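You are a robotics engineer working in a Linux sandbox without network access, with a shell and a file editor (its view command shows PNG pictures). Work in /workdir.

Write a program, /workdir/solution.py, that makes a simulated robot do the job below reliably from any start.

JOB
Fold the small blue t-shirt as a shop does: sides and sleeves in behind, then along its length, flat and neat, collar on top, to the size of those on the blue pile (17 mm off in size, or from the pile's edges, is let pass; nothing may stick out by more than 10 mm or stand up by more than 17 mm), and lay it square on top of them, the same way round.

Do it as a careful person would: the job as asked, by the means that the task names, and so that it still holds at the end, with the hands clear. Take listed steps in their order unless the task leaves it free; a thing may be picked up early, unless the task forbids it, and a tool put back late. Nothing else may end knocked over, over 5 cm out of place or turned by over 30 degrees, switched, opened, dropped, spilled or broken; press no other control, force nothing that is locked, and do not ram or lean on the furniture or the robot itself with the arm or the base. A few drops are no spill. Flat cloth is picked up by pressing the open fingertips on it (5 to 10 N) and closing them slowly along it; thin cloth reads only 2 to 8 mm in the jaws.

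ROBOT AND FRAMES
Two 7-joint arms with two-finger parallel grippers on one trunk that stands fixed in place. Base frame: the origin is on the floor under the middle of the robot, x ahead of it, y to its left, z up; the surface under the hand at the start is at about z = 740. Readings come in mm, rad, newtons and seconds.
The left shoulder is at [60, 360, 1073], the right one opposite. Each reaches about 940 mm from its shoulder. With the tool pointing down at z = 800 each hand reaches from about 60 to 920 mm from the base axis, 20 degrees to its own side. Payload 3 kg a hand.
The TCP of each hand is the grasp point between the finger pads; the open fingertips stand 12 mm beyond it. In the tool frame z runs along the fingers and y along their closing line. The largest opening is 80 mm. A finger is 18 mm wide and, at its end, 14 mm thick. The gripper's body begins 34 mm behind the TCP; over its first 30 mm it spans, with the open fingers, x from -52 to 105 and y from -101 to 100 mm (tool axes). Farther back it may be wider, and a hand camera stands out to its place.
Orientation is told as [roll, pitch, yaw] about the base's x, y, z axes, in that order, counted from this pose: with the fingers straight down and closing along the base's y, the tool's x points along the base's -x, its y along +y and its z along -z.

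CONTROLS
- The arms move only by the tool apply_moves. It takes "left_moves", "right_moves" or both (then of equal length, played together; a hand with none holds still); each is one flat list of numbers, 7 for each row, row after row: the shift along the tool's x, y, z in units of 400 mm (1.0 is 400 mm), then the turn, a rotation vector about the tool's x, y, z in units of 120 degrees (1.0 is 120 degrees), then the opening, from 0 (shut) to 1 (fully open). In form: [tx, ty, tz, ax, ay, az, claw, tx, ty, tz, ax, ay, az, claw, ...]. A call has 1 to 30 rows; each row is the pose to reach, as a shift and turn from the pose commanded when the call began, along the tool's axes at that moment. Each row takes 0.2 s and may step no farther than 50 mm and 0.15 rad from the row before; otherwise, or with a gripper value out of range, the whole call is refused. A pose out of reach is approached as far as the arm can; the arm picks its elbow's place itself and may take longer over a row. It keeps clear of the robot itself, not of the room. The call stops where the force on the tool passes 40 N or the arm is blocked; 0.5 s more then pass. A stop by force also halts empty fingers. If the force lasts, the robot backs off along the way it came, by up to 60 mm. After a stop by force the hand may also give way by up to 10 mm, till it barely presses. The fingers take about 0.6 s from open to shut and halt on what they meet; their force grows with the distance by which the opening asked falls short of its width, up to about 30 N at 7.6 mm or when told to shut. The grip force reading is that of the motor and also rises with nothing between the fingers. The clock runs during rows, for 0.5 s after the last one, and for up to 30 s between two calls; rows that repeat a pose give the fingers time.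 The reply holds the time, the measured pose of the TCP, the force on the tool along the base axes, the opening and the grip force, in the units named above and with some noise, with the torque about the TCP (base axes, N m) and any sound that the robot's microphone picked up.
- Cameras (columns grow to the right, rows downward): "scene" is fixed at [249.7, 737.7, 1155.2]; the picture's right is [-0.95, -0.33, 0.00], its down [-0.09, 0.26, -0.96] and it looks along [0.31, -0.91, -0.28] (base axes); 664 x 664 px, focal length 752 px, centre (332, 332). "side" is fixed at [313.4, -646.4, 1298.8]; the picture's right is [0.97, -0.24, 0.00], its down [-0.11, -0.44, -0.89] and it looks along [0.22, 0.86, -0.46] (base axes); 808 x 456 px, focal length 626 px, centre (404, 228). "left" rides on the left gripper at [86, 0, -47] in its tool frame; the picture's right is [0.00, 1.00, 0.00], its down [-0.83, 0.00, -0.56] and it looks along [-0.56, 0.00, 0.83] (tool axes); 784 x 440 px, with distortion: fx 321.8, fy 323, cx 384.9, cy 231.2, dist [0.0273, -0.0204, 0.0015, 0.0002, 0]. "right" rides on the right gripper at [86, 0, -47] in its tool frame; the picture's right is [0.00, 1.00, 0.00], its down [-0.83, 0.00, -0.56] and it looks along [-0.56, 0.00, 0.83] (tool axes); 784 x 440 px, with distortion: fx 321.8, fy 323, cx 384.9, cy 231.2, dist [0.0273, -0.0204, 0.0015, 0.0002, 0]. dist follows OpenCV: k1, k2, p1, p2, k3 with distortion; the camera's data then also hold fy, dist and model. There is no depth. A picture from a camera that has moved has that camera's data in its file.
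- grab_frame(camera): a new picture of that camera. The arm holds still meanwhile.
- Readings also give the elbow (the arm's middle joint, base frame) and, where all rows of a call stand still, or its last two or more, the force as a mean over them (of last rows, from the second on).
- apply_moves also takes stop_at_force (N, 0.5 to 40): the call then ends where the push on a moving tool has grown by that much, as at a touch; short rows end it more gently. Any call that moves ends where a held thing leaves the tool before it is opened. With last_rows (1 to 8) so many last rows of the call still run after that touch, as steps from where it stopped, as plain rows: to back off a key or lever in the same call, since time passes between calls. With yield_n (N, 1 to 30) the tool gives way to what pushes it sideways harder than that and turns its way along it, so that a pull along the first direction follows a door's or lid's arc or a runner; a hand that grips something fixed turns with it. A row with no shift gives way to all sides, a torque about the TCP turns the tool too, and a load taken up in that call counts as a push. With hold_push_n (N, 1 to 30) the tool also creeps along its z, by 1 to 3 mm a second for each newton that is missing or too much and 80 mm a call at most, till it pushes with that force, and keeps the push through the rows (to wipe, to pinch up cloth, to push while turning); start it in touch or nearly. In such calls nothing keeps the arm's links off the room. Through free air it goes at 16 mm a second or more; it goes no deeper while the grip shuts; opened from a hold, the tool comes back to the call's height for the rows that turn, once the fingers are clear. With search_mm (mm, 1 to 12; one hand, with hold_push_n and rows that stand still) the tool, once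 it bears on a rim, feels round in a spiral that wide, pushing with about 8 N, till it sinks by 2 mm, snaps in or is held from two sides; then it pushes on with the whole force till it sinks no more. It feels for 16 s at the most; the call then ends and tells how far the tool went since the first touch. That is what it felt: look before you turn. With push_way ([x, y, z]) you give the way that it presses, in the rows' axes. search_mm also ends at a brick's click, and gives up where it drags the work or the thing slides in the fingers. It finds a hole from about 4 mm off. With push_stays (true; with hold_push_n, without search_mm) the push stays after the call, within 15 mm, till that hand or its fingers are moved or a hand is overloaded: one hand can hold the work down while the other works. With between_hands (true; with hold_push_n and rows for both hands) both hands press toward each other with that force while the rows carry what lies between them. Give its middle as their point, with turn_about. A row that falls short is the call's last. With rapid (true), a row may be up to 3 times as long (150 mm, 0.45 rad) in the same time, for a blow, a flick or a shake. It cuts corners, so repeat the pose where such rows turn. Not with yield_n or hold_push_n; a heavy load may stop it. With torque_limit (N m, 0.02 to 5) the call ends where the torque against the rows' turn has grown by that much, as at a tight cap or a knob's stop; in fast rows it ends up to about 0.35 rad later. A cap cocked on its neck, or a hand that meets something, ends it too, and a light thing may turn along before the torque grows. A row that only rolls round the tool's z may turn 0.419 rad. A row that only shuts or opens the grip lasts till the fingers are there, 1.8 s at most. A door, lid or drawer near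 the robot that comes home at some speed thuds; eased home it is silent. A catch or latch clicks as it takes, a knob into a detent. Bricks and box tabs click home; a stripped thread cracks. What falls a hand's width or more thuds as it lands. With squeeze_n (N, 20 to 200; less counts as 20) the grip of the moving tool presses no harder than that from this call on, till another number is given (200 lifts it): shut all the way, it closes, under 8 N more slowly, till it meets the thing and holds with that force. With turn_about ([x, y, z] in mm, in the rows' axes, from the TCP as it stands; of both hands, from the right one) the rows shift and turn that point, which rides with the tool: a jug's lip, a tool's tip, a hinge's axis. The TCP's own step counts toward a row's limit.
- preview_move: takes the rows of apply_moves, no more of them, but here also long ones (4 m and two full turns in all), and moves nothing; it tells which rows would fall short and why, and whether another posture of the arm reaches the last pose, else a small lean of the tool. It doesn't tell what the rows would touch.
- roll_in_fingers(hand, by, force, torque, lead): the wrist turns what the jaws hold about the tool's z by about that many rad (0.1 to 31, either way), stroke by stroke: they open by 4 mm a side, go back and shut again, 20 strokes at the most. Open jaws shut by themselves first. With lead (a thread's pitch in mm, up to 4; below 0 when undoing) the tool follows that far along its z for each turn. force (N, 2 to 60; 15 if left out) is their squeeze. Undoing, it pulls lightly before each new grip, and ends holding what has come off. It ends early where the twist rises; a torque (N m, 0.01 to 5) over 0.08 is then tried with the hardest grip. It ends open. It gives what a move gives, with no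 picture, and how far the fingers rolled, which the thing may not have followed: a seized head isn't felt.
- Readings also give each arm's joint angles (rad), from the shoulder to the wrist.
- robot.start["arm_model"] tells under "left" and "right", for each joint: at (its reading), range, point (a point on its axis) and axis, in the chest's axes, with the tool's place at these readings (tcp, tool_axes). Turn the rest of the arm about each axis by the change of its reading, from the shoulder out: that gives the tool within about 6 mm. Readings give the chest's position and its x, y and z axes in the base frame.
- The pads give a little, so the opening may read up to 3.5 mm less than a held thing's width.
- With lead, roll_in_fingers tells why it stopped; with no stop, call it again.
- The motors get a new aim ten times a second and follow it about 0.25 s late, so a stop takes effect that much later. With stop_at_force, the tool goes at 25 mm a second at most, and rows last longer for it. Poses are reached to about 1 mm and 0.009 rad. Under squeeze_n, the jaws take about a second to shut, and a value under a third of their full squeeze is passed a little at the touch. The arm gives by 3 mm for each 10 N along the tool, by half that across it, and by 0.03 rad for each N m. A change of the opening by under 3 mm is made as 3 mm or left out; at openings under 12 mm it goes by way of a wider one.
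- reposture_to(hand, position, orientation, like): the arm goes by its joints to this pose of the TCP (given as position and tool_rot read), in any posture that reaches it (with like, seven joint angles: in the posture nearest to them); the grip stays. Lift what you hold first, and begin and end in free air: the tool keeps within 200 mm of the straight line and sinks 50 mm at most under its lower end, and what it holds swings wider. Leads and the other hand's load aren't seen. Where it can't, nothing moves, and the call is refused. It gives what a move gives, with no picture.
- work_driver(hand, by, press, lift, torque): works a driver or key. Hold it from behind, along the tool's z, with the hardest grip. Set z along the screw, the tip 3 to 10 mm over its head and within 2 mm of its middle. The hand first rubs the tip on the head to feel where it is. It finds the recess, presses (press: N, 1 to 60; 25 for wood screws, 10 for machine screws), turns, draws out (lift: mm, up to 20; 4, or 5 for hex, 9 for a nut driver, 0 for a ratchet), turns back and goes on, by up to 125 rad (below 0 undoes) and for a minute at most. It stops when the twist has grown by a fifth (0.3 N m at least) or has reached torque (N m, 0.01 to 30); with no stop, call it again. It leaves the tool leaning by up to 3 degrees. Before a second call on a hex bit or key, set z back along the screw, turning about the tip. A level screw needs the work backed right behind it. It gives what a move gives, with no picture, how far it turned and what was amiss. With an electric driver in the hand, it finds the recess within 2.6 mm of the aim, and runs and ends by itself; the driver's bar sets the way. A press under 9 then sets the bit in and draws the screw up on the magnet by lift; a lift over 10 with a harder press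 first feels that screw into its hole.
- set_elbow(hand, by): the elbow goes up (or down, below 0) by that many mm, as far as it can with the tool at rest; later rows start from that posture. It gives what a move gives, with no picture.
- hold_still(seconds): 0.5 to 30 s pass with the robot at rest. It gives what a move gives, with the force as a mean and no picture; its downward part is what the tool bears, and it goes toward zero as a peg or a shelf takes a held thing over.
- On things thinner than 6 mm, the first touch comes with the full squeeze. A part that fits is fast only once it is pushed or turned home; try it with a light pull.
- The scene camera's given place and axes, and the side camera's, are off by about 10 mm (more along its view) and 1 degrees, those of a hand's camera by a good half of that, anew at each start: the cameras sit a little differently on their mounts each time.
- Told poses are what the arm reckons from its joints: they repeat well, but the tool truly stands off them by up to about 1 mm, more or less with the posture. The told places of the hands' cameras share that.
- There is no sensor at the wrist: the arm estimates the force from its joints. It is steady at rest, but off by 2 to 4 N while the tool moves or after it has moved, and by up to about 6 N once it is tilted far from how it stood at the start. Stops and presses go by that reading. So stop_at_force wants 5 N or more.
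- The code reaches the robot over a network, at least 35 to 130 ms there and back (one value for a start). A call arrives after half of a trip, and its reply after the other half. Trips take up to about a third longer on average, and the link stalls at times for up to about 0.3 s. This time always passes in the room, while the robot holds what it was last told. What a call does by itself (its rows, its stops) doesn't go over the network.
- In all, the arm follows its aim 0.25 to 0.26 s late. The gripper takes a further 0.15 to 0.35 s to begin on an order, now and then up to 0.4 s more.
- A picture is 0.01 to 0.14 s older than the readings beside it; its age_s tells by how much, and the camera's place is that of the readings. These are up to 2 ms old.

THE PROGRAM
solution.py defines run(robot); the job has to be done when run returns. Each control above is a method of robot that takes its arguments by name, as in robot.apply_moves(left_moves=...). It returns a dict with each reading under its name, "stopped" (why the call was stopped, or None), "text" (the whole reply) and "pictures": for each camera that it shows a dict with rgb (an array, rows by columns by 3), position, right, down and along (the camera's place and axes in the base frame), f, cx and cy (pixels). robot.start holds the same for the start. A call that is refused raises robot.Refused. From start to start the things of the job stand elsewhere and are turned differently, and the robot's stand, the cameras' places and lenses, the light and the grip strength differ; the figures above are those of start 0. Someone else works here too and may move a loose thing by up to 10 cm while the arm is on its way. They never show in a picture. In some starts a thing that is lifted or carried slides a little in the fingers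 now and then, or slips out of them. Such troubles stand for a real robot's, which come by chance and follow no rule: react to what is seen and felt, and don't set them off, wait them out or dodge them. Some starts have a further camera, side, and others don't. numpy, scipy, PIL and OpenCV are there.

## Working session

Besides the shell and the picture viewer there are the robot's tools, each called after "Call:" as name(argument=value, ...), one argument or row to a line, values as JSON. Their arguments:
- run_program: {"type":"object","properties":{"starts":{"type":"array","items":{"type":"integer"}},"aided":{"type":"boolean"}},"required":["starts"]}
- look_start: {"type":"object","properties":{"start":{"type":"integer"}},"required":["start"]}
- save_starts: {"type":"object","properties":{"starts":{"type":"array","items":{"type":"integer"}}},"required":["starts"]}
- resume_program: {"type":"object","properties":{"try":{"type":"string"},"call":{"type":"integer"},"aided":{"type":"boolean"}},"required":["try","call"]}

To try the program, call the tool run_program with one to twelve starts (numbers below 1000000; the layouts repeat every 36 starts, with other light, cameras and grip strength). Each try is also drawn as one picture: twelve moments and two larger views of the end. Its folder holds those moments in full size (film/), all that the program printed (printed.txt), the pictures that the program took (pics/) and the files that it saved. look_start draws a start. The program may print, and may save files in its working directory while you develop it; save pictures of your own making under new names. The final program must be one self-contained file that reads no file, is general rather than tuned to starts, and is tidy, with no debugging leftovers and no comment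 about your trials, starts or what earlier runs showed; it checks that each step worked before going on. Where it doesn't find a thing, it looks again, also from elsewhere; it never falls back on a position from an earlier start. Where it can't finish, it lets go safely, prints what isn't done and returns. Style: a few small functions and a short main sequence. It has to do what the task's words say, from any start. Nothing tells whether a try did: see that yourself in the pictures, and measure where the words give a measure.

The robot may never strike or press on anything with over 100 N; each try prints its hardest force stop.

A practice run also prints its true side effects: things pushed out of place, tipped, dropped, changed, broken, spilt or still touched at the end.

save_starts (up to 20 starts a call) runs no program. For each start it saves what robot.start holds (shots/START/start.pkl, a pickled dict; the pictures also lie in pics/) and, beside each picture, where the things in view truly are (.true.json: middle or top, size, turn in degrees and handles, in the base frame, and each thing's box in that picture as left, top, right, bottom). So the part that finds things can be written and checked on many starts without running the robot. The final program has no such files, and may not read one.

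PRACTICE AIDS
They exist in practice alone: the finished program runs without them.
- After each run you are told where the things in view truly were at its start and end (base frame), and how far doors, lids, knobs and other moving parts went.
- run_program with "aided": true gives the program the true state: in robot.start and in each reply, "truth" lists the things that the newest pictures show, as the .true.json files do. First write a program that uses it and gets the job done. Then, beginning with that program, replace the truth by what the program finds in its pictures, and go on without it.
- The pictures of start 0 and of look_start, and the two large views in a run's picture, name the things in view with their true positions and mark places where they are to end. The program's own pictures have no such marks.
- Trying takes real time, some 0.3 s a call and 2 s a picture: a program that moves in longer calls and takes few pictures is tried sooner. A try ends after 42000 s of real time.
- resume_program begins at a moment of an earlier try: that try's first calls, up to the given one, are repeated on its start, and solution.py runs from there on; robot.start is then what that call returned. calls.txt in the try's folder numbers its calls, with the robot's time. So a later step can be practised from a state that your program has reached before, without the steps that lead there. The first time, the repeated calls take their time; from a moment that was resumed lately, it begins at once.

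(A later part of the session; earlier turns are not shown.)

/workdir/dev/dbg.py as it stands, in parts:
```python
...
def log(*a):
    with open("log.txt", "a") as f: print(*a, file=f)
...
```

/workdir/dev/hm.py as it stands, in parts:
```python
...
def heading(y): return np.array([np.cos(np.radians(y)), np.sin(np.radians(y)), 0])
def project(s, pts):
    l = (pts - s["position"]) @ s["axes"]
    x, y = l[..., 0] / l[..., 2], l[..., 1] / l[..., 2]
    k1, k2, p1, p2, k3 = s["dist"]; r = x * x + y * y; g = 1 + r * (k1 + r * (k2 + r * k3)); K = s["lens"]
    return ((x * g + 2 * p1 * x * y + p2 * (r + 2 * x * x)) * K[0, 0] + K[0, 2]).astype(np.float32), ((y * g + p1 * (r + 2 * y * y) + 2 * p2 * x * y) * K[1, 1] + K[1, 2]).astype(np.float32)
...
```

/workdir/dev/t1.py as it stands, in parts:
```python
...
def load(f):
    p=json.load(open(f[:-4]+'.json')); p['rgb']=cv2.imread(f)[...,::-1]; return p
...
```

Call:
run_program(
  starts=[0,1,2,3,4,5,7,9,10,11,12,15],
  aided=true,
)

```text
start 0: the program ran to its end; ended at 195 s after 104 calls; force stops 0; side effects: none; picture: runs/016_start0/film.png
truly, at the start (base frame, mm): small blue t-shirt middle [561.0, 7.0, 742.0], its own corners (two of the hem, then the upper outer ends) [[288.0, 90.0, 742.0], [395.0, -225.0, 742.0], [751.0, -195.0, 743.0], [588.0, 283.0, 743.0]], the middle of its top edge [753.0, 72.0, 742.0], 100% lying open; price card middle [682.0, -420.0, 769.0], turned -90.0 degrees; card holder middle [684.0, -420.0, 760.0], turned -90.0 degrees; folded blue t-shirt middle [422.0, -412.0, 771.0], turned -66.0 degrees; folded blue t-shirt middle [430.0, -406.0, 750.0], turned -69.0 degrees
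truly, at the end (base frame, mm): small blue t-shirt middle [396.0, -422.0, 794.0], its own corners (two of the hem, then the upper outer ends) [[451.0, -365.0, 794.0], [498.0, -432.0, 786.0], [443.0, -380.0, 801.0], [434.0, -415.0, 786.0]], the middle of its top edge [501.0, -367.0, 784.0], 31% lying open; folded blue t-shirt middle [422.0, -413.0, 771.0], turned -66.0 degrees; folded blue t-shirt middle [430.0, -406.0, 750.0], turned -69.0 degrees; price card middle [682.0, -420.0, 769.0], turned -90.0 degrees; card holder middle [684.0, -420.0, 760.0], turned -90.0 degrees

start 1: the program ran to its end; ended at 209 s after 109 calls; force stops 0; side effects: none; picture: runs/016_start1/film.png
truly, at the start (base frame, mm): small blue t-shirt middle [524.0, 143.0, 742.0], its own corners (two of the hem, then the upper outer ends) [[298.0, 317.0, 742.0], [287.0, -16.0, 742.0], [630.0, -113.0, 743.0], [647.0, 391.0, 743.0]], the middle of its top edge [727.0, 136.0, 742.0], 100% lying open; price card middle [682.0, -320.0, 769.0], turned -90.0 degrees; card holder middle [684.0, -320.0, 760.0], turned -90.0 degrees; folded blue t-shirt middle [473.0, -349.0, 771.0], turned -120.0 degrees; folded blue t-shirt middle [482.0, -346.0, 750.0], turned -122.0 degrees
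truly, at the end (base frame, mm): small blue t-shirt middle [456.0, -335.0, 794.0], its own corners (two of the hem, then the upper outer ends) [[537.0, -359.0, 790.0], [506.0, -407.0, 788.0], [530.0, -351.0, 798.0], [473.0, -351.0, 792.0]], the middle of its top edge [565.0, -385.0, 791.0], 31% lying open; folded blue t-shirt middle [473.0, -349.0, 771.0], turned -120.0 degrees; price card middle [682.0, -320.0, 769.0], turned -90.0 degrees; folded blue t-shirt middle [482.0, -346.0, 750.0], turned -122.0 degrees; card holder middle [684.0, -320.0, 760.0], turned -90.0 degrees

start 2: the program ran to its end; ended at 189 s after 103 calls; force stops 0; side effects: none; picture: runs/016_start2/film.png
truly, at the start (base frame, mm): small blue t-shirt middle [537.0, -17.0, 742.0], its own corners (two of the hem, then the upper outer ends) [[302.0, 144.0, 742.0], [310.0, -189.0, 742.0], [658.0, -266.0, 743.0], [646.0, 238.0, 743.0]], the middle of its top edge [740.0, -12.0, 742.0], 100% lying open; folded blue t-shirt middle [478.0, -381.0, 771.0], turned -70.0 degrees; folded blue t-shirt middle [487.0, -371.0, 750.0], turned -73.0 degrees; price card middle [682.0, -420.0, 769.0], turned -90.0 degrees; card holder middle [684.0, -420.0, 760.0], turned -90.0 degrees
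truly, at the end (base frame, mm): small blue t-shirt middle [453.0, -392.0, 793.0], its own corners (two of the hem, then the upper outer ends) [[517.0, -325.0, 787.0], [559.0, -427.0, 788.0], [508.0, -355.0, 798.0], [488.0, -382.0, 790.0]], the middle of its top edge [563.0, -351.0, 784.0], 32% lying open; folded blue t-shirt middle [478.0, -381.0, 771.0], turned -70.0 degrees; folded blue t-shirt middle [487.0, -371.0, 750.0], turned -73.0 degrees; price card middle [682.0, -420.0, 769.0], turned -90.0 degrees; card holder middle [684.0, -420.0, 760.0], turned -90.0 degrees

start 3: the program ran to its end; ended at 204 s after 109 calls; force stops 0; side effects: none; picture: runs/016_start3/film.png
truly, at the start (base frame, mm): small blue t-shirt middle [521.0, 35.0, 742.0], its own corners (two of the hem, then the upper outer ends) [[293.0, 206.0, 742.0], [286.0, -127.0, 742.0], [631.0, -220.0, 743.0], [641.0, 285.0, 743.0]], the middle of its top edge [724.0, 31.0, 742.0], 100% lying open; folded blue t-shirt middle [412.0, -348.0, 771.0], turned -110.0 degrees; folded blue t-shirt middle [421.0, -345.0, 750.0], turned -112.0 degrees; price card middle [682.0, -370.0, 769.0], turned -90.0 degrees; card holder middle [684.0, -370.0, 760.0], turned -90.0 degrees
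truly, at the end (base frame, mm): small blue t-shirt middle [385.0, -342.0, 792.0], its own corners (two of the hem, then the upper outer ends) [[487.0, -309.0, 785.0], [432.0, -426.0, 792.0], [440.0, -360.0, 793.0], [427.0, -349.0, 786.0]], the middle of its top edge [497.0, -385.0, 783.0], 32% lying open; folded blue t-shirt middle [412.0, -348.0, 771.0], turned -110.0 degrees; folded blue t-shirt middle [421.0, -345.0, 750.0], turned -112.0 degrees; price card middle [682.0, -370.0, 769.0], turned -90.0 degrees; card holder middle [684.0, -370.0, 760.0], turned -90.0 degrees

start 4: the program ran to its end; ended at 187 s after 101 calls; force stops 0; side effects: none; picture: runs/016_start4/film.png
truly, at the start (base frame, mm): small blue t-shirt middle [560.0, 6.0, 742.0], its own corners (two of the hem, then the upper outer ends) [[312.0, 146.0, 742.0], [348.0, -185.0, 742.0], [702.0, -233.0, 743.0], [645.0, 268.0, 743.0]], the middle of its top edge [762.0, 28.0, 742.0], 100% lying open; price card middle [682.0, -420.0, 769.0], turned -90.0 degrees; folded blue t-shirt middle [496.0, -422.0, 771.0], turned -82.0 degrees; card holder middle [684.0, -420.0, 760.0], turned -90.0 degrees; folded blue t-shirt middle [508.0, -411.0, 750.0], turned -85.0 degrees
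truly, at the end (base frame, mm): small blue t-shirt middle [474.0, -423.0, 793.0], its own corners (two of the hem, then the upper outer ends) [[538.0, -360.0, 786.0], [566.0, -469.0, 790.0], [528.0, -400.0, 805.0], [534.0, -420.0, 796.0]], the middle of its top edge [588.0, -410.0, 783.0], 32% lying open; folded blue t-shirt middle [496.0, -422.0, 771.0], turned -82.0 degrees; folded blue t-shirt middle [508.0, -411.0, 750.0], turned -85.0 degrees; price card middle [682.0, -420.0, 769.0], turned -90.0 degrees; card holder middle [684.0, -420.0, 760.0], turned -90.0 degrees

start 5: the program ran to its end; ended at 211 s after 111 calls; force stops 0; side effects: none; picture: runs/016_start5/film.png
truly, at the start (base frame, mm): small blue t-shirt middle [540.0, 3.0, 742.0], its own corners (two of the hem, then the upper outer ends) [[292.0, 143.0, 742.0], [328.0, -188.0, 742.0], [681.0, -235.0, 743.0], [627.0, 266.0, 743.0]], the middle of its top edge [742.0, 25.0, 742.0], 100% lying open; folded blue t-shirt middle [454.0, -376.0, 771.0], turned -81.0 degrees; price card middle [682.0, -420.0, 769.0], turned -90.0 degrees; folded blue t-shirt middle [465.0, -364.0, 750.0], turned -83.0 degrees; card holder middle [684.0, -420.0, 760.0], turned -90.0 degrees
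truly, at the end (base frame, mm): small blue t-shirt middle [429.0, -379.0, 792.0], its own corners (two of the hem, then the upper outer ends) [[504.0, -307.0, 786.0], [520.0, -438.0, 789.0], [479.0, -356.0, 788.0], [475.0, -367.0, 787.0]], the middle of its top edge [546.0, -353.0, 783.0], 33% lying open; folded blue t-shirt middle [454.0, -376.0, 771.0], turned -81.0 degrees; folded blue t-shirt middle [465.0, -364.0, 750.0], turned -83.0 degrees; price card middle [682.0, -420.0, 769.0], turned -90.0 degrees; card holder middle [684.0, -420.0, 760.0], turned -90.0 degrees

start 7: the program ran to its end; ended at 187 s after 103 calls; force stops 0; side effects: none; picture: runs/016_start7/film.png
truly, at the start (base frame, mm): small blue t-shirt middle [539.0, 54.0, 742.0], its own corners (two of the hem, then the upper outer ends) [[285.0, 184.0, 742.0], [335.0, -145.0, 742.0], [690.0, -178.0, 743.0], [615.0, 321.0, 743.0]], the middle of its top edge [740.0, 85.0, 742.0], 100% lying open; price card middle [682.0, -420.0, 769.0], turned -90.0 degrees; card holder middle [684.0, -420.0, 760.0], turned -90.0 degrees; folded blue t-shirt middle [390.0, -429.0, 771.0], turned -93.0 degrees; folded blue t-shirt middle [400.0, -429.0, 750.0], turned -96.0 degrees
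truly, at the end (base frame, mm): small blue t-shirt middle [366.0, -421.0, 792.0], its own corners (two of the hem, then the upper outer ends) [[448.0, -350.0, 788.0], [451.0, -483.0, 790.0], [406.0, -403.0, 808.0], [412.0, -432.0, 793.0]], the middle of its top edge [485.0, -430.0, 783.0], 32% lying open; folded blue t-shirt middle [390.0, -429.0, 771.0], turned -93.0 degrees; folded blue t-shirt middle [400.0, -429.0, 750.0], turned -96.0 degrees; price card middle [682.0, -420.0, 769.0], turned -90.0 degrees; card holder middle [684.0, -420.0, 760.0], turned -90.0 degrees

start 9: the program ran to its end; ended at 187 s after 101 calls; force stops 0; side effects: none; picture: runs/016_start9/film.png
truly, at the start (base frame, mm): small blue t-shirt middle [593.0, -65.0, 742.0], its own corners (two of the hem, then the upper outer ends) [[338.0, 62.0, 742.0], [391.0, -266.0, 742.0], [745.0, -294.0, 742.0], [666.0, 202.0, 742.0]], the middle of its top edge [793.0, -33.0, 742.0], 100% lying open; folded blue t-shirt middle [494.0, -484.0, 771.0], turned -80.0 degrees; folded blue t-shirt middle [505.0, -473.0, 750.0], turned -83.0 degrees; price card middle [732.0, -470.0, 769.0], turned -90.0 degrees; card holder middle [734.0, -470.0, 760.0], turned -90.0 degrees
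truly, at the end (base frame, mm): small blue t-shirt middle [471.0, -490.0, 795.0], its own corners (two of the hem, then the upper outer ends) [[542.0, -437.0, 791.0], [546.0, -513.0, 787.0], [531.0, -463.0, 802.0], [518.0, -476.0, 783.0]], the middle of its top edge [584.0, -473.0, 783.0], 31% lying open; folded blue t-shirt middle [494.0, -484.0, 771.0], turned -80.0 degrees; folded blue t-shirt middle [505.0, -473.0, 750.0], turned -83.0 degrees; price card middle [732.0, -470.0, 769.0], turned -90.0 degrees; card holder middle [734.0, -470.0, 760.0], turned -90.0 degrees

start 10: the program ran to its end; ended at 213 s after 109 calls; force stops 0; side effects: none; picture: runs/016_start10/film.png
truly, at the start (base frame, mm): small blue t-shirt middle [538.0, 20.0, 742.0], its own corners (two of the hem, then the upper outer ends) [[267.0, 111.0, 742.0], [366.0, -208.0, 742.0], [722.0, -187.0, 743.0], [573.0, 295.0, 743.0]], the middle of its top edge [732.0, 80.0, 742.0], 100% lying open; price card middle [682.0, -420.0, 769.0], turned -90.0 degrees; folded blue t-shirt middle [407.0, -341.0, 771.0], turned -87.0 degrees; folded blue t-shirt middle [418.0, -335.0, 750.0], turned -90.0 degrees; card holder middle [684.0, -420.0, 760.0], turned -90.0 degrees
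truly, at the end (base frame, mm): small blue t-shirt middle [382.0, -340.0, 796.0], its own corners (two of the hem, then the upper outer ends) [[459.0, -306.0, 786.0], [463.0, -378.0, 797.0], [436.0, -340.0, 813.0], [442.0, -350.0, 807.0]], the middle of its top edge [488.0, -333.0, 783.0], 31% lying open; folded blue t-shirt middle [407.0, -341.0, 771.0], turned -87.0 degrees; folded blue t-shirt middle [418.0, -335.0, 750.0], turned -90.0 degrees; price card middle [682.0, -420.0, 769.0], turned -90.0 degrees; card holder middle [684.0, -420.0, 760.0], turned -90.0 degrees

start 11: the program ran to its end; ended at 196 s after 103 calls; force stops 0; side effects: none; picture: runs/016_start11/film.png
truly, at the start (base frame, mm): small blue t-shirt middle [546.0, 100.0, 742.0], its own corners (two of the hem, then the upper outer ends) [[283.0, 211.0, 742.0], [357.0, -114.0, 742.0], [714.0, -120.0, 743.0], [601.0, 372.0, 743.0]], the middle of its top edge [744.0, 146.0, 742.0], 100% lying open; folded blue t-shirt middle [427.0, -350.0, 771.0], turned -92.0 degrees; folded blue t-shirt middle [437.0, -350.0, 750.0], turned -95.0 degrees
truly, at the end (base frame, mm): small blue t-shirt middle [407.0, -350.0, 796.0], its own corners (two of the hem, then the upper outer ends) [[477.0, -314.0, 789.0], [482.0, -402.0, 789.0], [460.0, -317.0, 806.0], [444.0, -331.0, 792.0]], the middle of its top edge [522.0, -363.0, 791.0], 30% lying open; folded blue t-shirt middle [427.0, -350.0, 771.0], turned -92.0 degrees; folded blue t-shirt middle [437.0, -350.0, 750.0], turned -95.0 degrees; price card middle [682.0, -320.0, 769.0], turned -90.0 degrees; card holder middle [684.0, -320.0, 760.0], turned -90.0 degrees

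start 12: the program ran to its end; ended at 189 s after 103 calls; force stops 0; side effects: none; picture: runs/016_start12/film.png
truly, at the start (base frame, mm): small blue t-shirt middle [519.0, 111.0, 742.0], its own corners (two of the hem, then the upper outer ends) [[264.0, 239.0, 742.0], [317.0, -90.0, 742.0], [672.0, -120.0, 742.0], [592.0, 378.0, 743.0]], the middle of its top edge [719.0, 143.0, 742.0], 100% lying open; price card middle [682.0, -320.0, 769.0], turned -90.0 degrees; card holder middle [684.0, -320.0, 760.0], turned -90.0 degrees; folded blue t-shirt middle [473.0, -371.0, 771.0], turned -99.0 degrees; folded blue t-shirt middle [483.0, -373.0, 750.0], turned -102.0 degrees
truly, at the end (base frame, mm): small blue t-shirt middle [448.0, -360.0, 795.0], its own corners (two of the hem, then the upper outer ends) [[541.0, -317.0, 786.0], [516.0, -421.0, 793.0], [514.0, -355.0, 803.0], [486.0, -390.0, 794.0]], the middle of its top edge [564.0, -375.0, 783.0], 30% lying open; folded blue t-shirt middle [473.0, -371.0, 771.0], turned -99.0 degrees; folded blue t-shirt middle [483.0, -373.0, 750.0], turned -102.0 degrees; price card middle [682.0, -320.0, 769.0], turned -90.0 degrees; card holder middle [684.0, -320.0, 760.0], turned -90.0 degrees

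start 15: the program ran to its end; ended at 194 s after 105 calls; force stops 0; side effects: none; picture: runs/016_start15/film.png
truly, at the start (base frame, mm): small blue t-shirt middle [511.0, -26.0, 742.0], its own corners (two of the hem, then the upper outer ends) [[258.0, 105.0, 742.0], [306.0, -225.0, 742.0], [661.0, -259.0, 743.0], [587.0, 240.0, 743.0]], the middle of its top edge [712.0, 4.0, 742.0], 100% lying open; folded blue t-shirt middle [483.0, -387.0, 771.0], turned -94.0 degrees; folded blue t-shirt middle [493.0, -388.0, 750.0], turned -97.0 degrees; price card middle [682.0, -420.0, 769.0], turned -90.0 degrees; card holder middle [684.0, -420.0, 760.0], turned -90.0 degrees
truly, at the end (base frame, mm): small blue t-shirt middle [458.0, -385.0, 793.0], its own corners (two of the hem, then the upper outer ends) [[530.0, -365.0, 788.0], [530.0, -462.0, 788.0], [526.0, -381.0, 808.0], [509.0, -407.0, 790.0]], the middle of its top edge [575.0, -388.0, 786.0], 31% lying open; folded blue t-shirt middle [483.0, -387.0, 771.0], turned -94.0 degrees; folded blue t-shirt middle [493.0, -388.0, 750.0], turned -97.0 degrees; price card middle [682.0, -420.0, 769.0], turned -90.0 degrees; card holder middle [684.0, -420.0, 760.0], turned -90.0 degrees
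```

```bash
cd /workdir; for s in 0 1 2 3 4 5 7 9 10 11 12 15; do grep -hE "^(layout|CLOTH (two|pat)|OWN (two|pat)|far [0-9]|ONPILE|patted [a-mo-z]|Trace)" runs/016_start$s/log.txt | sed -E 's/o=\[[^]]*\] //; s/r=[0-9.]+ whole=(True|False) //; s/box \([^t]*top/top/;s/\. / /g' | cut -c1-170 | awk '{printf "%s\n",$0}' ; done > /tmp/o.txt; grep -v "^ONPILE" /tmp/o.txt; for s in 0 1 2 3 4 5 7 9 10 11 12 15; do grep -h ONPILE runs/016_start$s/log.txt | sed "s/ONPILE/$s/; s/, /,/g"; done; cd dev; python3 hm.py 016 h1,h2 4
```

```text
layout 0 {} /workdir/runs/016_start0
CLOTH two yaw=17.3 u=[-288 158] v=[-97 92] L [90 91 90 89 88 88 91.] R [-96 -93 -94 -95 -96 -96 -94.]
OWN two hem,sleeve (-274, 61) (-279, -39) (63, 46) (53, -49) top 762.0 mid z 747.0
far 230
layout 1 {'pat': 1} /workdir/runs/016_start1
CLOTH two yaw=-4.7 u=[-289 158] v=[-96 96] L [92 91 90 90 89 93 95.] R [-94 -93 -94 -94 -95 -95 -92.]
OWN two hem,sleeve (-285, 39) (-277, -32) (63, 45) (47, -47) top 760.0 mid z 747.0
CLOTH pat yaw=-5.1 u=[-284 157] v=[-101 99] L [92 90 89 91 90 96 98.] R [-100  -99  -99  -96  -96  -96  -94.]
OWN pat hem,sleeve (-281, 37) (-273, -36) (60, 46) (48, -47) top 759.0 mid z 746.0
far 230
layout 2 {'hang': 47, 'tilt_hi': 20} /workdir/runs/016_start2
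CLOTH two yaw=-0.1 u=[-287 158] v=[-96 97] L [97 94 92 92 92 94 97.] R [-94 -94 -93 -95 -95 -94 -92.]
OWN two hem,sleeve (-282, 43) (-282, -41) (61, 45) (53, -44) top 762.0 mid z 746.0
far 230
layout 3 {'pat': 1, 'hang': 47, 'tilt_hi': 20} /workdir/runs/016_start3
CLOTH two yaw=-3.6 u=[-290 157] v=[-99 98] L [97 93 92 91 90 91 91.] R [-99 -95 -94 -94 -95 -94 -92.]
OWN two hem,sleeve (-281, 47) (-282, -44) (59, 44) (59, -52) top 767.0 mid z 746.0
CLOTH pat yaw=-3.3 u=[-285 158] v=[-99 106] L [105 101  97  93  93  96  95.] R [-98 -98 -99 -99 -98 -96 -90.]
OWN pat hem,sleeve (-275, 54) (-278, -44) (57, 45) (58, -52) top 758.0 mid z 746.0
far 230
layout 4 {'drift': (0, 0), 'drag': (5, -7), 'sweep': 0} /workdir/runs/016_start4
CLOTH two yaw=7.2 u=[-292 158] v=[-99 99] L [94 94 93 94 95 97 97.] R [-90 -91 -92 -95 -96 -97 -97.]
OWN two hem,sleeve (-276, 38) (-284, -39) (58, 37) (57, -41) top 762.0 mid z 746.0
far 230
layout 5 {'pat': 1, 'v': 60, 'hang': 60, 'tilt_hi': 20} /workdir/runs/016_start5
CLOTH two yaw=5.4 u=[-291 157] v=[-97 98] L [94 95 94 95 94 97 97.] R [-96 -94 -94 -95 -96 -95 -93.]
OWN two hem,sleeve (-280, 34) (-284, -42) (60, 48) (62, -47) top 763.0 mid z 746.0
CLOTH pat yaw=5.5 u=[-288 158] v=[-99 99] L [94 94 92 94 94 97 99.] R [-98 -98 -98 -99 -98 -98 -95.]
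OWN pat hem,sleeve (-277, 30) (-280, -42) (59, 46) (64, -48) top 759.0 mid z 746.0
far 230
layout 7 {'v': 42, 'hang': 42, 'tilt_hi': 24, 'drop': 0} /workdir/runs/016_start7
CLOTH two yaw=7.9 u=[-291 157] v=[-98 94] L [89 90 91 93 92 94 93.] R [-93 -93 -96 -97 -98 -98 -97.]
OWN two hem,sleeve (-279, 49) (-284, -37) (57, 43) (56, -53) top 763.0 mid z 747.0
far 230
layout 9 {} /workdir/runs/016_start9
CLOTH two yaw=9.0 u=[-288 158] v=[-96 94] L [92 91 92 92 93 94 89.] R [-89 -91 -93 -94 -95 -95 -93.]
OWN two hem,sleeve (-280, 38) (-280, -37) (58, 41) (39, -29) top 763.0 mid z 747.0
far 218
layout 10 {'pat': 1, 'drift': (0, 0), 'drag': (5, -7), 'len': 226} /workdir/runs/016_start10
CLOTH two yaw=14.6 u=[-290 156] v=[-103 99] L [96 95 92 93 93 97 98.] R [-101 -101 -102 -102 -102 -101  -98.]
OWN two hem,sleeve (-281, 47) (-284, -57) (56, 28) (52, -40) top 765.0 mid z 747.0
CLOTH pat yaw=15.0 u=[-289 156] v=[-105 100] L [98 96 94 93 93 98 99.] R [-104 -104 -103 -103 -102 -104  -99.]
OWN pat hem,sleeve (-281, 48) (-283, -59) (55, 27) (51, -41) top 762.0 mid z 746.0
far 230
layout 11 {'len': 240, 'far': 238} /workdir/runs/016_start11
CLOTH two yaw=11.0 u=[-293 160] v=[-97 93] L [89 90 90 90 89 90 93.] R [-83 -95 -95 -96 -97 -95 -94.]
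OWN two hem,sleeve (-279, 35) (-279, -40) (59, 49) (64, -54) top 763.0 mid z 746.0
far 238
layout 12 {'sag': 25} /workdir/runs/016_start12
CLOTH two yaw=6.6 u=[-290 159] v=[-97 99] L [99 92 90 87 86 87 88.] R [-96 -95 -95 -96 -96 -95 -94.]
OWN two hem,sleeve (-283, 53) (-282, -41) (60, 49) (46, -53) top 762.0 mid z 747.0
far 230
layout 15 {'v': 55, 'hang': 50} /workdir/runs/016_start15
CLOTH two yaw=7.5 u=[-288 155] v=[-98 99] L [98 93 91 91 89 92 93.] R [-97 -96 -96 -97 -97 -96 -93.]
OWN two hem,sleeve (-284, 48) (-285, -42) (58, 45) (49, -48) top 760.0 mid z 746.0
far 230
0 laid own (47,29) (60,-51) (34,18) (10,-9) box (-119,94) (-121,-87) (83,-96) (84,100) neck (89,4) top 35.0 mid 14.0 pile [((1,-2),-1)]
0 patted own (47,29) (61,-51) (33,19) (10,-9) box (-124,93) (-119,-95) (83,-99) (83,103) neck (91,6) top 34.0 mid 12.0 pile [((0,-2),-1)]
1 laid own (62,21) (57,-37) (50,24) (2,-3) box (-118,-90) (83,-89) (85,93) (-112,96) neck (97,12) top 40.0 mid 15.0 pile [((1,-2),0)]
1 patted own (62,21) (58,-36) (52,24) (2,-4) box (-121,-90) (82,-96) (85,96) (-118,97) neck (99,12) top 36.0 mid 12.0 pile [((1,-2),0)]
2 laid own (56,38) (58,-66) (38,12) (9,-6) box (-118,90) (-118,-95) (77,-102) (84,98) neck (91,-3) top 38.0 mid 14.0 pile [((0,-2),0)]
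2 patted own (56,38) (61,-72) (37,13) (9,-6) box (-127,93) (-124,-94) (76,-103) (78,103) neck (90,-2) top 32.0 mid 11.0 pile [((0,-2),0)]
3 laid own (55,62) (40,-63) (29,-2) (14,4) box (-116,-100) (78,-104) (83,91) (-116,92) neck (90,-7) top 40.0 mid 13.0 pile [((-1,0),-1)]
3 patted own (58,62) (44,-67) (30,-2) (14,4) box (-125,-99) (80,-105) (84,94) (-122,91) neck (92,-7) top 30.0 mid 10.0 pile [((-1,0),-1)]
4 laid own (51,52) (59,-54) (36,16) (37,-5) box (-119,92) (-110,-98) (82,-108) (71,105) neck (91,-2) top 36.0 mid 14.0 pile [((1,0),-1)]
4 patted own (52,55) (63,-57) (36,17) (39,-4) box (-124,95) (-118,-99) (84,-109) (78,101) neck (93,-3) top 30.0 mid 11.0 pile [((1,0),-1)]
5 laid own (59,59) (54,-73) (27,15) (22,5) box (-121,89) (-112,-100) (89,-100) (78,110) neck (94,7) top 40.0 mid 12.0 pile [((0,0),-1)]
5 patted own (61,59) (54,-73) (28,15) (22,5) box (-128,91) (-115,-97) (88,-101) (78,111) neck (94,7) top 31.0 mid 10.0 pile [((0,0),-1)]
7 laid own (54,78) (63,-53) (17,23) (24,-5) box (-119,-97) (83,-93) (90,98) (-119,95) neck (95,1) top 39.0 mid 13.0 pile [((1,-2),0)]
7 patted own (55,80) (65,-52) (16,25) (23,-4) box (-120,-97) (83,-93) (90,101) (-125,95) neck (96,2) top 31.0 mid 10.0 pile [((1,-2),0)]
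9 laid own (55,35) (41,-34) (40,11) (25,3) box (-108,91) (-115,-98) (78,-107) (86,96) neck (79,-1) top 40.0 mid 17.0 pile [((0,0),-1)]
9 patted own (56,37) (45,-39) (40,13) (25,3) box (-111,95) (-126,-90) (76,-114) (85,99) neck (90,-7) top 38.0 mid 13.0 pile [((0,0),-1)]
10 laid own (53,32) (54,-40) (30,0) (36,-13) box (-109,101) (-106,-100) (79,-92) (77,95) neck (79,6) top 45.0 mid 18.0 pile [((1,-2),0)]
10 patted own (55,30) (55,-42) (30,-2) (36,-13) box (-112,101) (-111,-102) (78,-96) (72,103) neck (83,2) top 39.0 mid 14.0 pile [((1,-2),0)]
11 laid own (50,35) (57,-52) (35,30) (18,18) box (-113,-95) (90,-100) (98,87) (-105,94) neck (94,-16) top 38.0 mid 16.0 pile [((2,-1),-1)]
11 patted own (51,36) (58,-52) (34,32) (18,18) box (-118,-94) (90,-104) (97,91) (-108,94) neck (97,-12) top 36.0 mid 14.0 pile [((2,-1),-1)]
12 laid own (57,60) (49,-39) (38,19) (17,-19) box (-111,-90) (83,-87) (81,98) (-114,86) neck (88,12) top 44.0 mid 16.0 pile [((1,-3),0)]
12 patted own (60,61) (52,-45) (39,20) (17,-19) box (-119,-86) (82,-94) (83,95) (-121,87) neck (92,8) top 36.0 mid 13.0 pile [((1,-3),0)]
15 laid own (45,25) (49,-67) (42,8) (25,-18) box (-120,-89) (81,-90) (79,98) (-117,96) neck (93,4) top 37.0 mid 14.0 pile [((-1,-1),0)]
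15 patted own (45,25) (51,-72) (42,8) (26,-19) box (-121,-93) (79,-94) (83,95) (-121,96) neck (91,5) top 35.0 mid 11.0 pile [((-1,-1),0)]
```

View /workdir/dev/m.png

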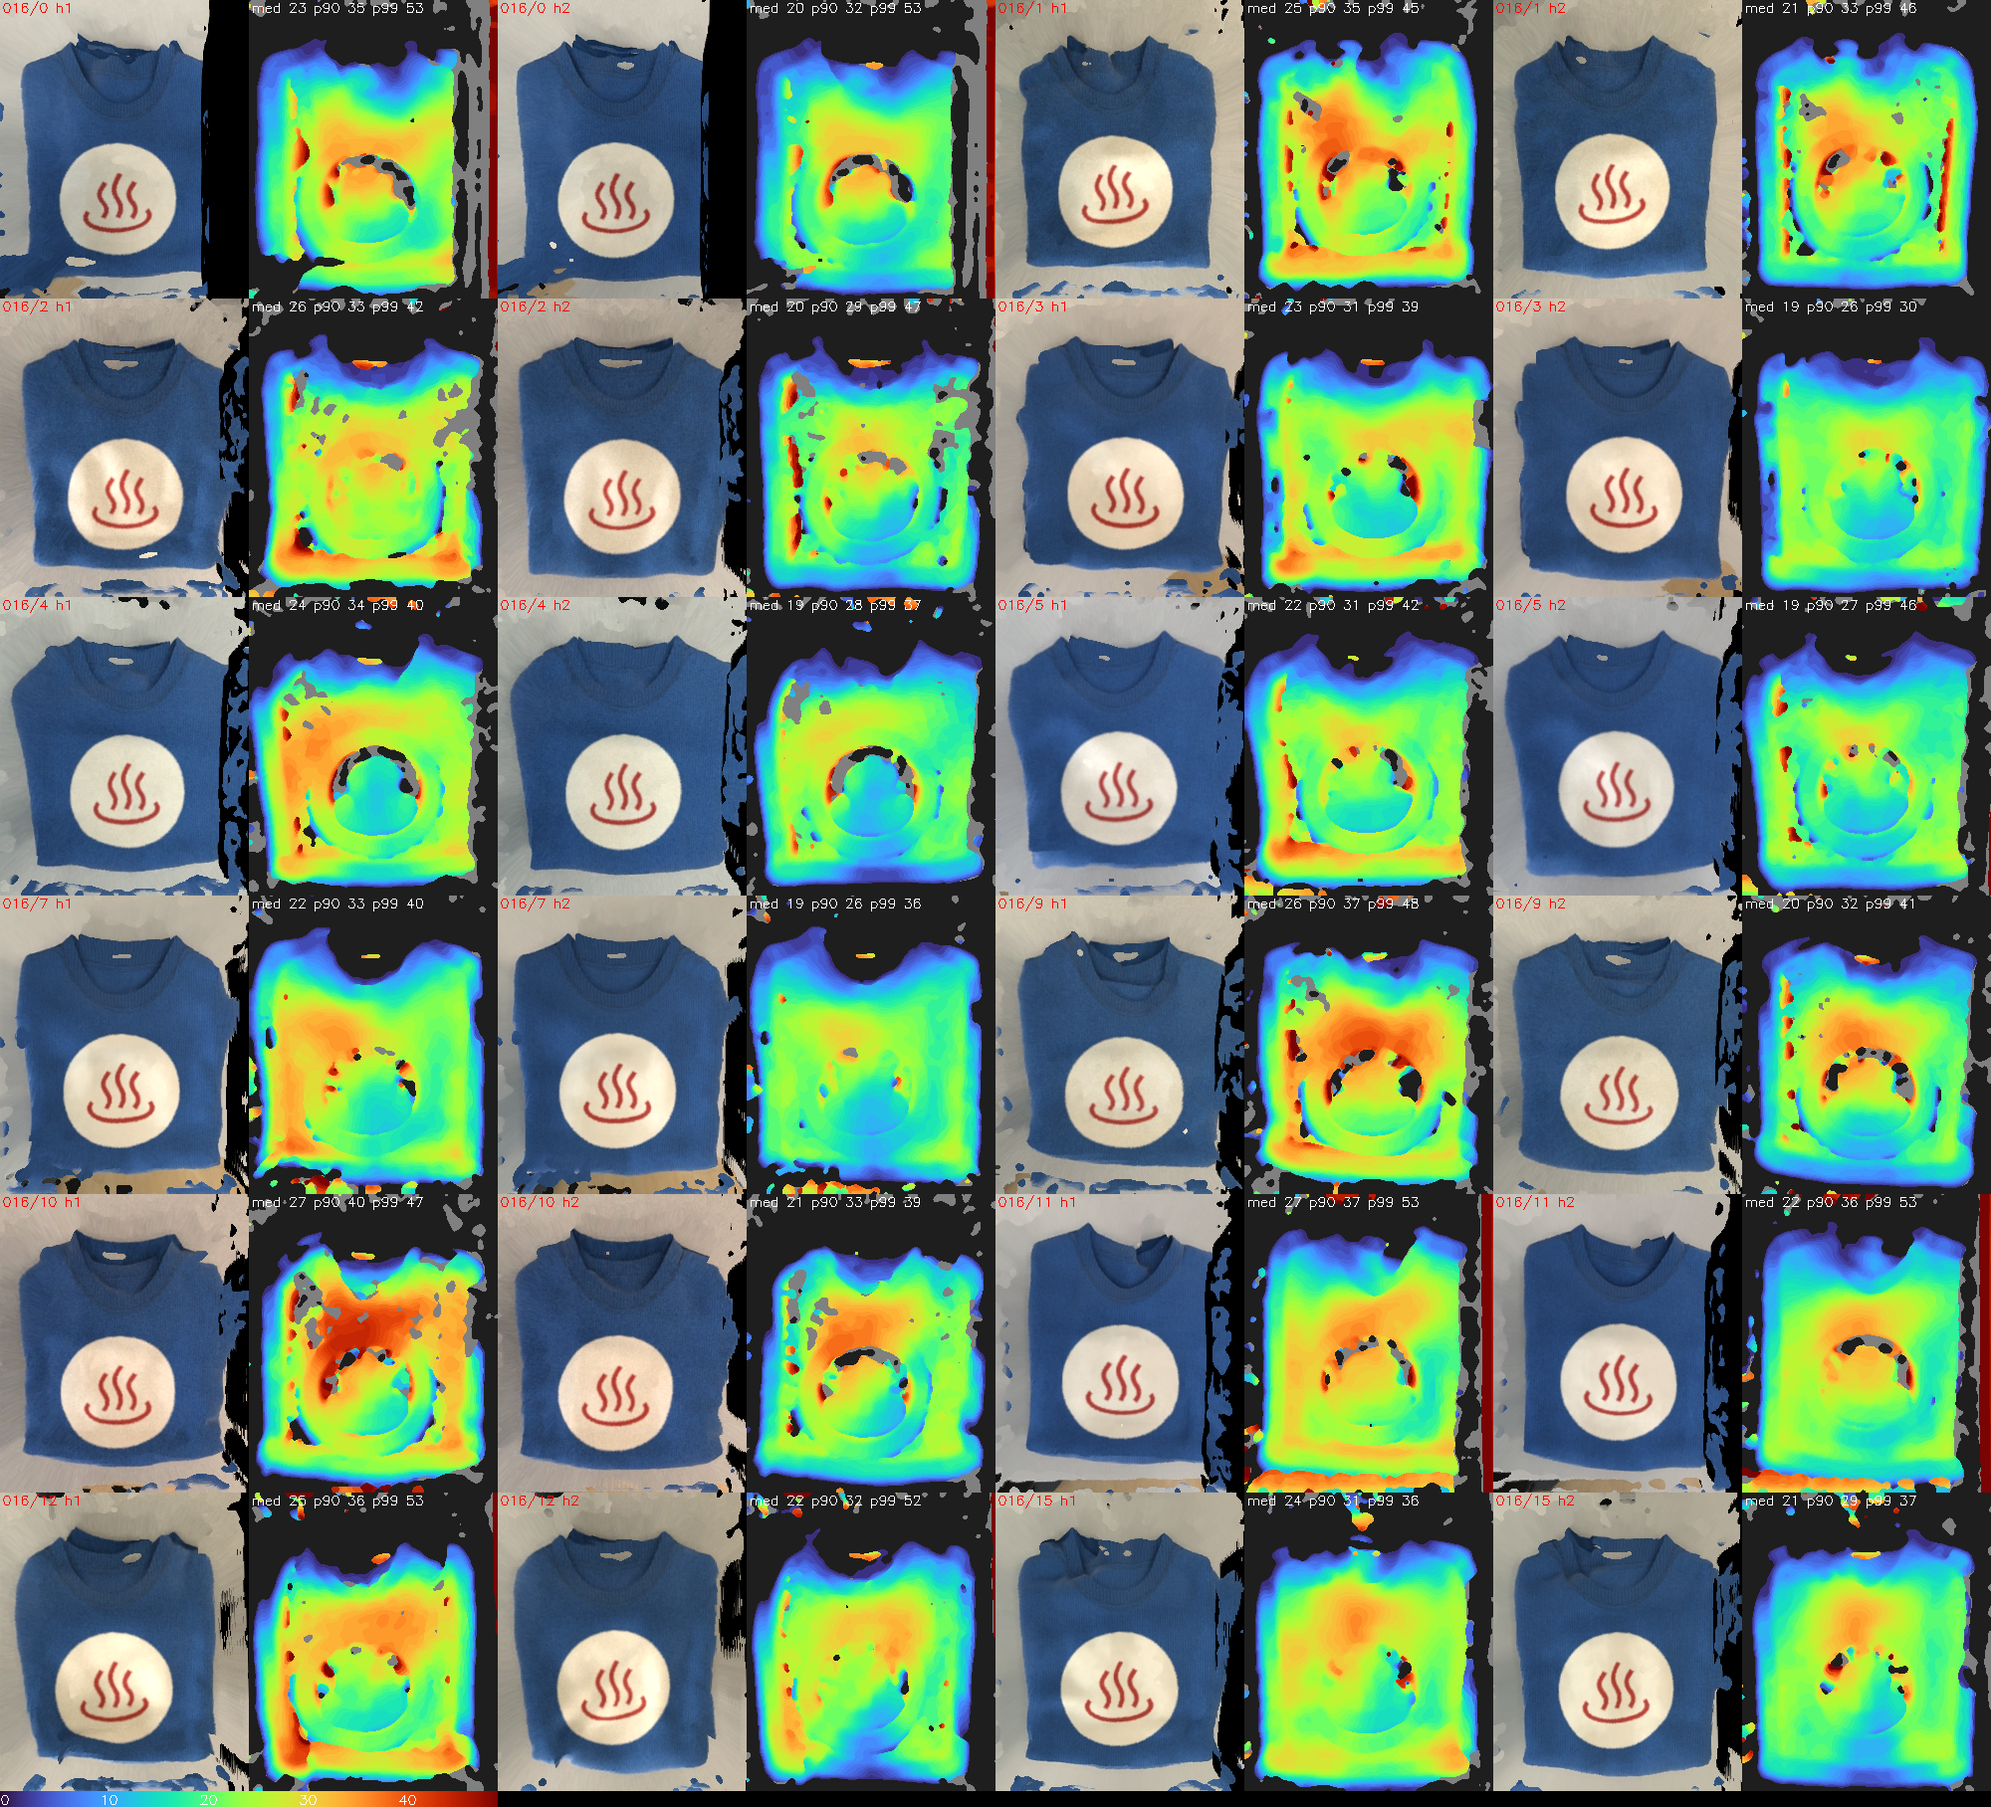

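```bash
cd /workdir/dev; cat > sil.py <<'EOF'
import sys, glob, pickle, cv2, numpy as np, os, re
from scipy import ndimage
from hm import project, heading
def ortho(f, k=2, z=794, res=1.0, ur=150, vr=125):
    spot, yaw, shots = pickle.load(open(f, "rb")); s = shots[k]
    U, V = np.meshgrid(np.arange(ur, -ur, -res), np.arange(vr, -vr, -res), indexing="ij")
    base = spot * [1, 1, 0] + U[..., None] * heading(yaw) + V[..., None] * heading(yaw + 90) + [0, 0, z]
    im = cv2.remap(s["rgb"], *project(s, base), cv2.INTER_CUBIC)
    r, g, b = cv2.split(cv2.GaussianBlur(im.astype(np.float32), (0, 0), 0.8))
    m = ndimage.binary_fill_holes(ndimage.binary_opening((b - r) / (b + r + 20) > 0.16, iterations=1))
    l = ndimage.label(m)[0]; m = l == l[int(ur / res), int(vr / res)]
    return im, m, U, V
if __name__ == "__main__":
    ds = sorted([d for r in sys.argv[1].split(",") for d in glob.glob("/workdir/runs/" + r + "*")], key=lambda d: (d.split("_start")[0], int(d.split("start")[-1])))
    tiles = []
    for d in ds:
        for n in sys.argv[2].split(","):
            f = d + "/" + n + ".pkl"
            if not os.path.exists(f): continue
            im, m, U, V = ortho(f, 1); L = [V[m & (abs(U - u) < 3)].max() for u in range(-100, 81, 30)]
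            im, m, U, V = ortho(f, 3); R = [-V[m & (abs(U - u) < 3)].min() for u in range(-100, 81, 30)]
            im, m, U, V = ortho(f, 0); near = [U[m & (abs(V - v) < 3)].min() for v in (70, 0, -70)]
            im, m, U, V = ortho(f, 4, 786); far = [U[m & (abs(V - v) < 15)].max() for v in (50, -50)]
            top = re.findall(r"top (\d+)\.0 mid", open(d + "/log.txt").read())
            fmt = lambda a: " ".join("%.0f" % x for x in a)
            print(os.path.basename(d).replace("_start", "/"), n, "L", fmt(L), "R", fmt(R), "near", fmt(near), "far", fmt(far), "top", "/".join(top), open(d + "/log.txt").readline().split("{")[-1].split("}")[0].replace("'", "").replace(": ", "="))
            im = ortho(f, 2, 798)[0]; im = np.clip(im[:, :, ::-1] * 210. / np.percentile(im, 90), 0, 255).astype(np.uint8)
            cv2.rectangle(im, (125 - 90, 150 - 110), (125 + 90, 150 + 110), (0, 255, 255), 1); cv2.putText(im, os.path.basename(d).replace("_start", "/"), (2, 12), 0, 0.45, (0, 0, 255), 1); tiles.append(im)
    per = min(6, len(tiles))
    while len(tiles) % per: tiles.append(np.zeros_like(tiles[0]))
    cv2.imwrite("/workdir/dev/m.png", np.vstack([np.hstack(tiles[i:i + per]) for i in range(0, len(tiles), per)]))
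EOF
python3 sil.py 016 h1 | cut -d' ' -f1-25; python3 sil.py 016 h2
```

```text
016/0 h1 L 125 125 125 125 125 125 125 R 92 93 94 95 96 96 94 near -128 -131 -127 far 110 106
016/1 h1 L 95 94 97 99 98 96 97 R 92 90 93 94 96 95 89 near -121 -122 -120 far 109 108
016/2 h1 L 95 94 95 99 101 102 99 R 95 98 101 105 111 111 99 near -123 -125 -126 far 109 106
016/3 h1 L 96 95 96 95 101 97 90 R 102 104 105 108 113 112 104 near -123 -125 -125 far 110 106
016/4 h1 L 93 97 101 105 110 111 88 R 103 104 106 108 109 108 104 near -124 -126 -120 far 110 108
016/5 h1 L 125 125 125 125 125 125 125 R 101 101 101 103 105 108 103 near -124 -126 -122 far 109 115
016/7 h1 L 100 99 101 106 111 109 103 R 96 98 98 100 102 101 96 near -125 -128 -126 far 111 109
016/9 h1 L 125 125 125 125 125 125 125 R 95 98 103 105 106 105 99 near -117 -124 -125 far 110 105
016/10 h1 L 102 100 101 102 103 103 86 R 99 97 99 102 104 103 93 near -119 -125 -119 far 110 106
016/11 h1 L 125 125 125 125 125 125 125 R 94 95 96 99 103 102 99 near -116 -124 -122 far 117 109
016/12 h1 L 96 102 104 107 108 105 93 R 88 89 90 91 92 90 85 near -125 -126 -125 far 110 107
016/15 h1 L 94 96 98 99 101 100 93 R 96 98 100 102 103 103 91 near -125 -130 -125 far 110 108
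016/0 h2 L 125 125 125 125 125 125 125 R 93 94 94 96 98 98 96 near -129 -131 -128 far 110 106 top 762/762/35/34 
016/1 h2 L 96 97 98 100 102 101 97 R 89 90 93 95 99 98 93 near -125 -128 -123 far 109 112 top 759/760/759/40/36 pat=1
016/2 h2 L 97 98 99 101 103 103 99 R 95 99 102 107 112 111 97 near -127 -129 -129 far 109 106 top 762/762/38/32 hang=47, tilt_hi=20
016/3 h2 L 95 96 96 95 101 98 93 R 101 103 106 109 111 112 104 near -126 -132 -129 far 110 106 top 763/767/758/40/30 pat=1, hang=47, tilt_hi=20
016/4 h2 L 95 99 102 106 107 107 89 R 101 104 106 108 110 111 108 near -125 -127 -123 far 110 110 top 759/762/36/30 drift=(0, 0), drag=(5, -7), sweep=0
016/5 h2 L 96 98 102 106 111 111 101 R 99 101 102 104 106 108 103 near -130 -130 -125 far 110 115 top 760/763/759/40/31 pat=1, v=60, hang=60, tilt_hi=20
016/7 h2 L 100 101 103 106 111 109 105 R 96 98 98 100 101 101 95 near -126 -127 -126 far 111 109 top 762/763/39/31 v=42, hang=42, tilt_hi=24, drop=0
016/9 h2 L 125 125 125 125 125 125 125 R 95 98 103 107 108 109 102 near -120 -128 -127 far 111 105 top 760/763/40/38 
016/10 h2 L 102 102 101 101 102 103 88 R 98 96 103 104 105 103 88 near -120 -127 -123 far 110 106 top 761/765/762/45/39 pat=1, drift=(0, 0), drag=(5, -7), len=226
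016/11 h2 L 125 125 125 125 125 125 125 R 92 95 97 99 105 104 101 near -118 -128 -125 far 118 110 top 761/763/38/36 len=240, far=238
016/12 h2 L 97 100 103 107 107 104 92 R 87 88 90 92 93 93 90 near -127 -129 -128 far 110 109 top 765/762/44/36 sag=25
016/15 h2 L 95 96 98 100 102 101 94 R 94 96 99 101 104 105 93 near -127 -132 -128 far 110 107 top 759/760/37/35 v=55, hang=50
```

View /workdir/dev/m.png

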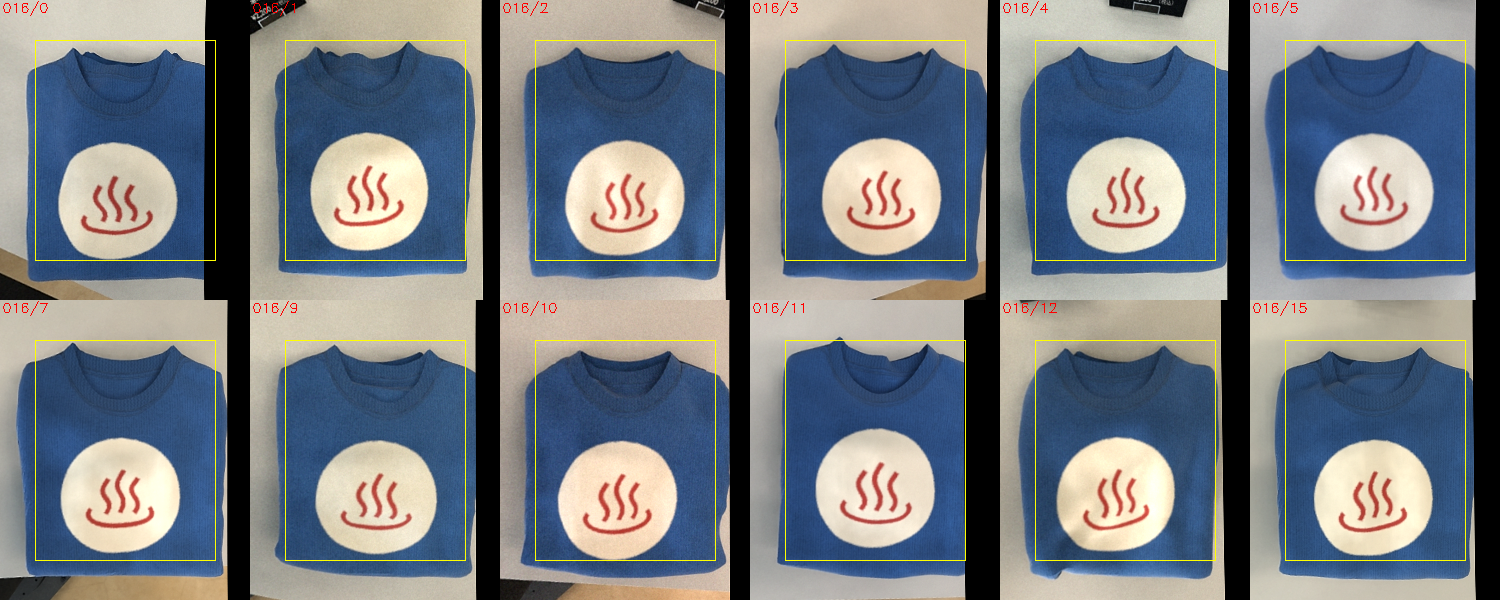

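```bash
cd /workdir/dev; python3 - <<'EOF'
import cv2,glob,numpy as np
T=[]
for s in (0,1,2,3,4,5,7,9,10,11,12,15):
    f=sorted(glob.glob(f'../runs/016_start{s}/pics/*_scene.png'))[-1]; im=cv2.imread(f).astype(np.float32)
    b,g,r=cv2.split(im); m=((b-r)/(b+r+20)>0.16).astype(np.uint8); m=cv2.morphologyEx(m,cv2.MORPH_OPEN,np.ones((5,5)))
    n,l,st,c=cv2.connectedComponentsWithStats(m); k=1+st[1:,4].argmax(); x,y,w,h=st[k,:4]; H=int(max(w,h)*1.35); cx,cy=x+w//2,y+h//2-H//12
    p=np.pad(im,((300,300),(300,300),(0,0)))[cy-H//2+300:cy+H//2+300,cx-H*4//10+300:cx+H*4//10+300]
    p=np.clip((p/np.percentile(p,95))**0.7*240,0,255).astype(np.uint8); p=cv2.resize(p,(240,300),interpolation=cv2.INTER_CUBIC); cv2.putText(p,str(s),(2,14),0,0.5,(0,0,255),2); T.append(p)
cv2.imwrite('m.png',np.vstack([np.hstack(T[:6]),np.hstack(T[6:])]))
EOF
```

```text
Traceback (most recent call last):
  File "<stdin>", line 6, in <module>
ValueError: attempt to get argmax of an empty sequence
```

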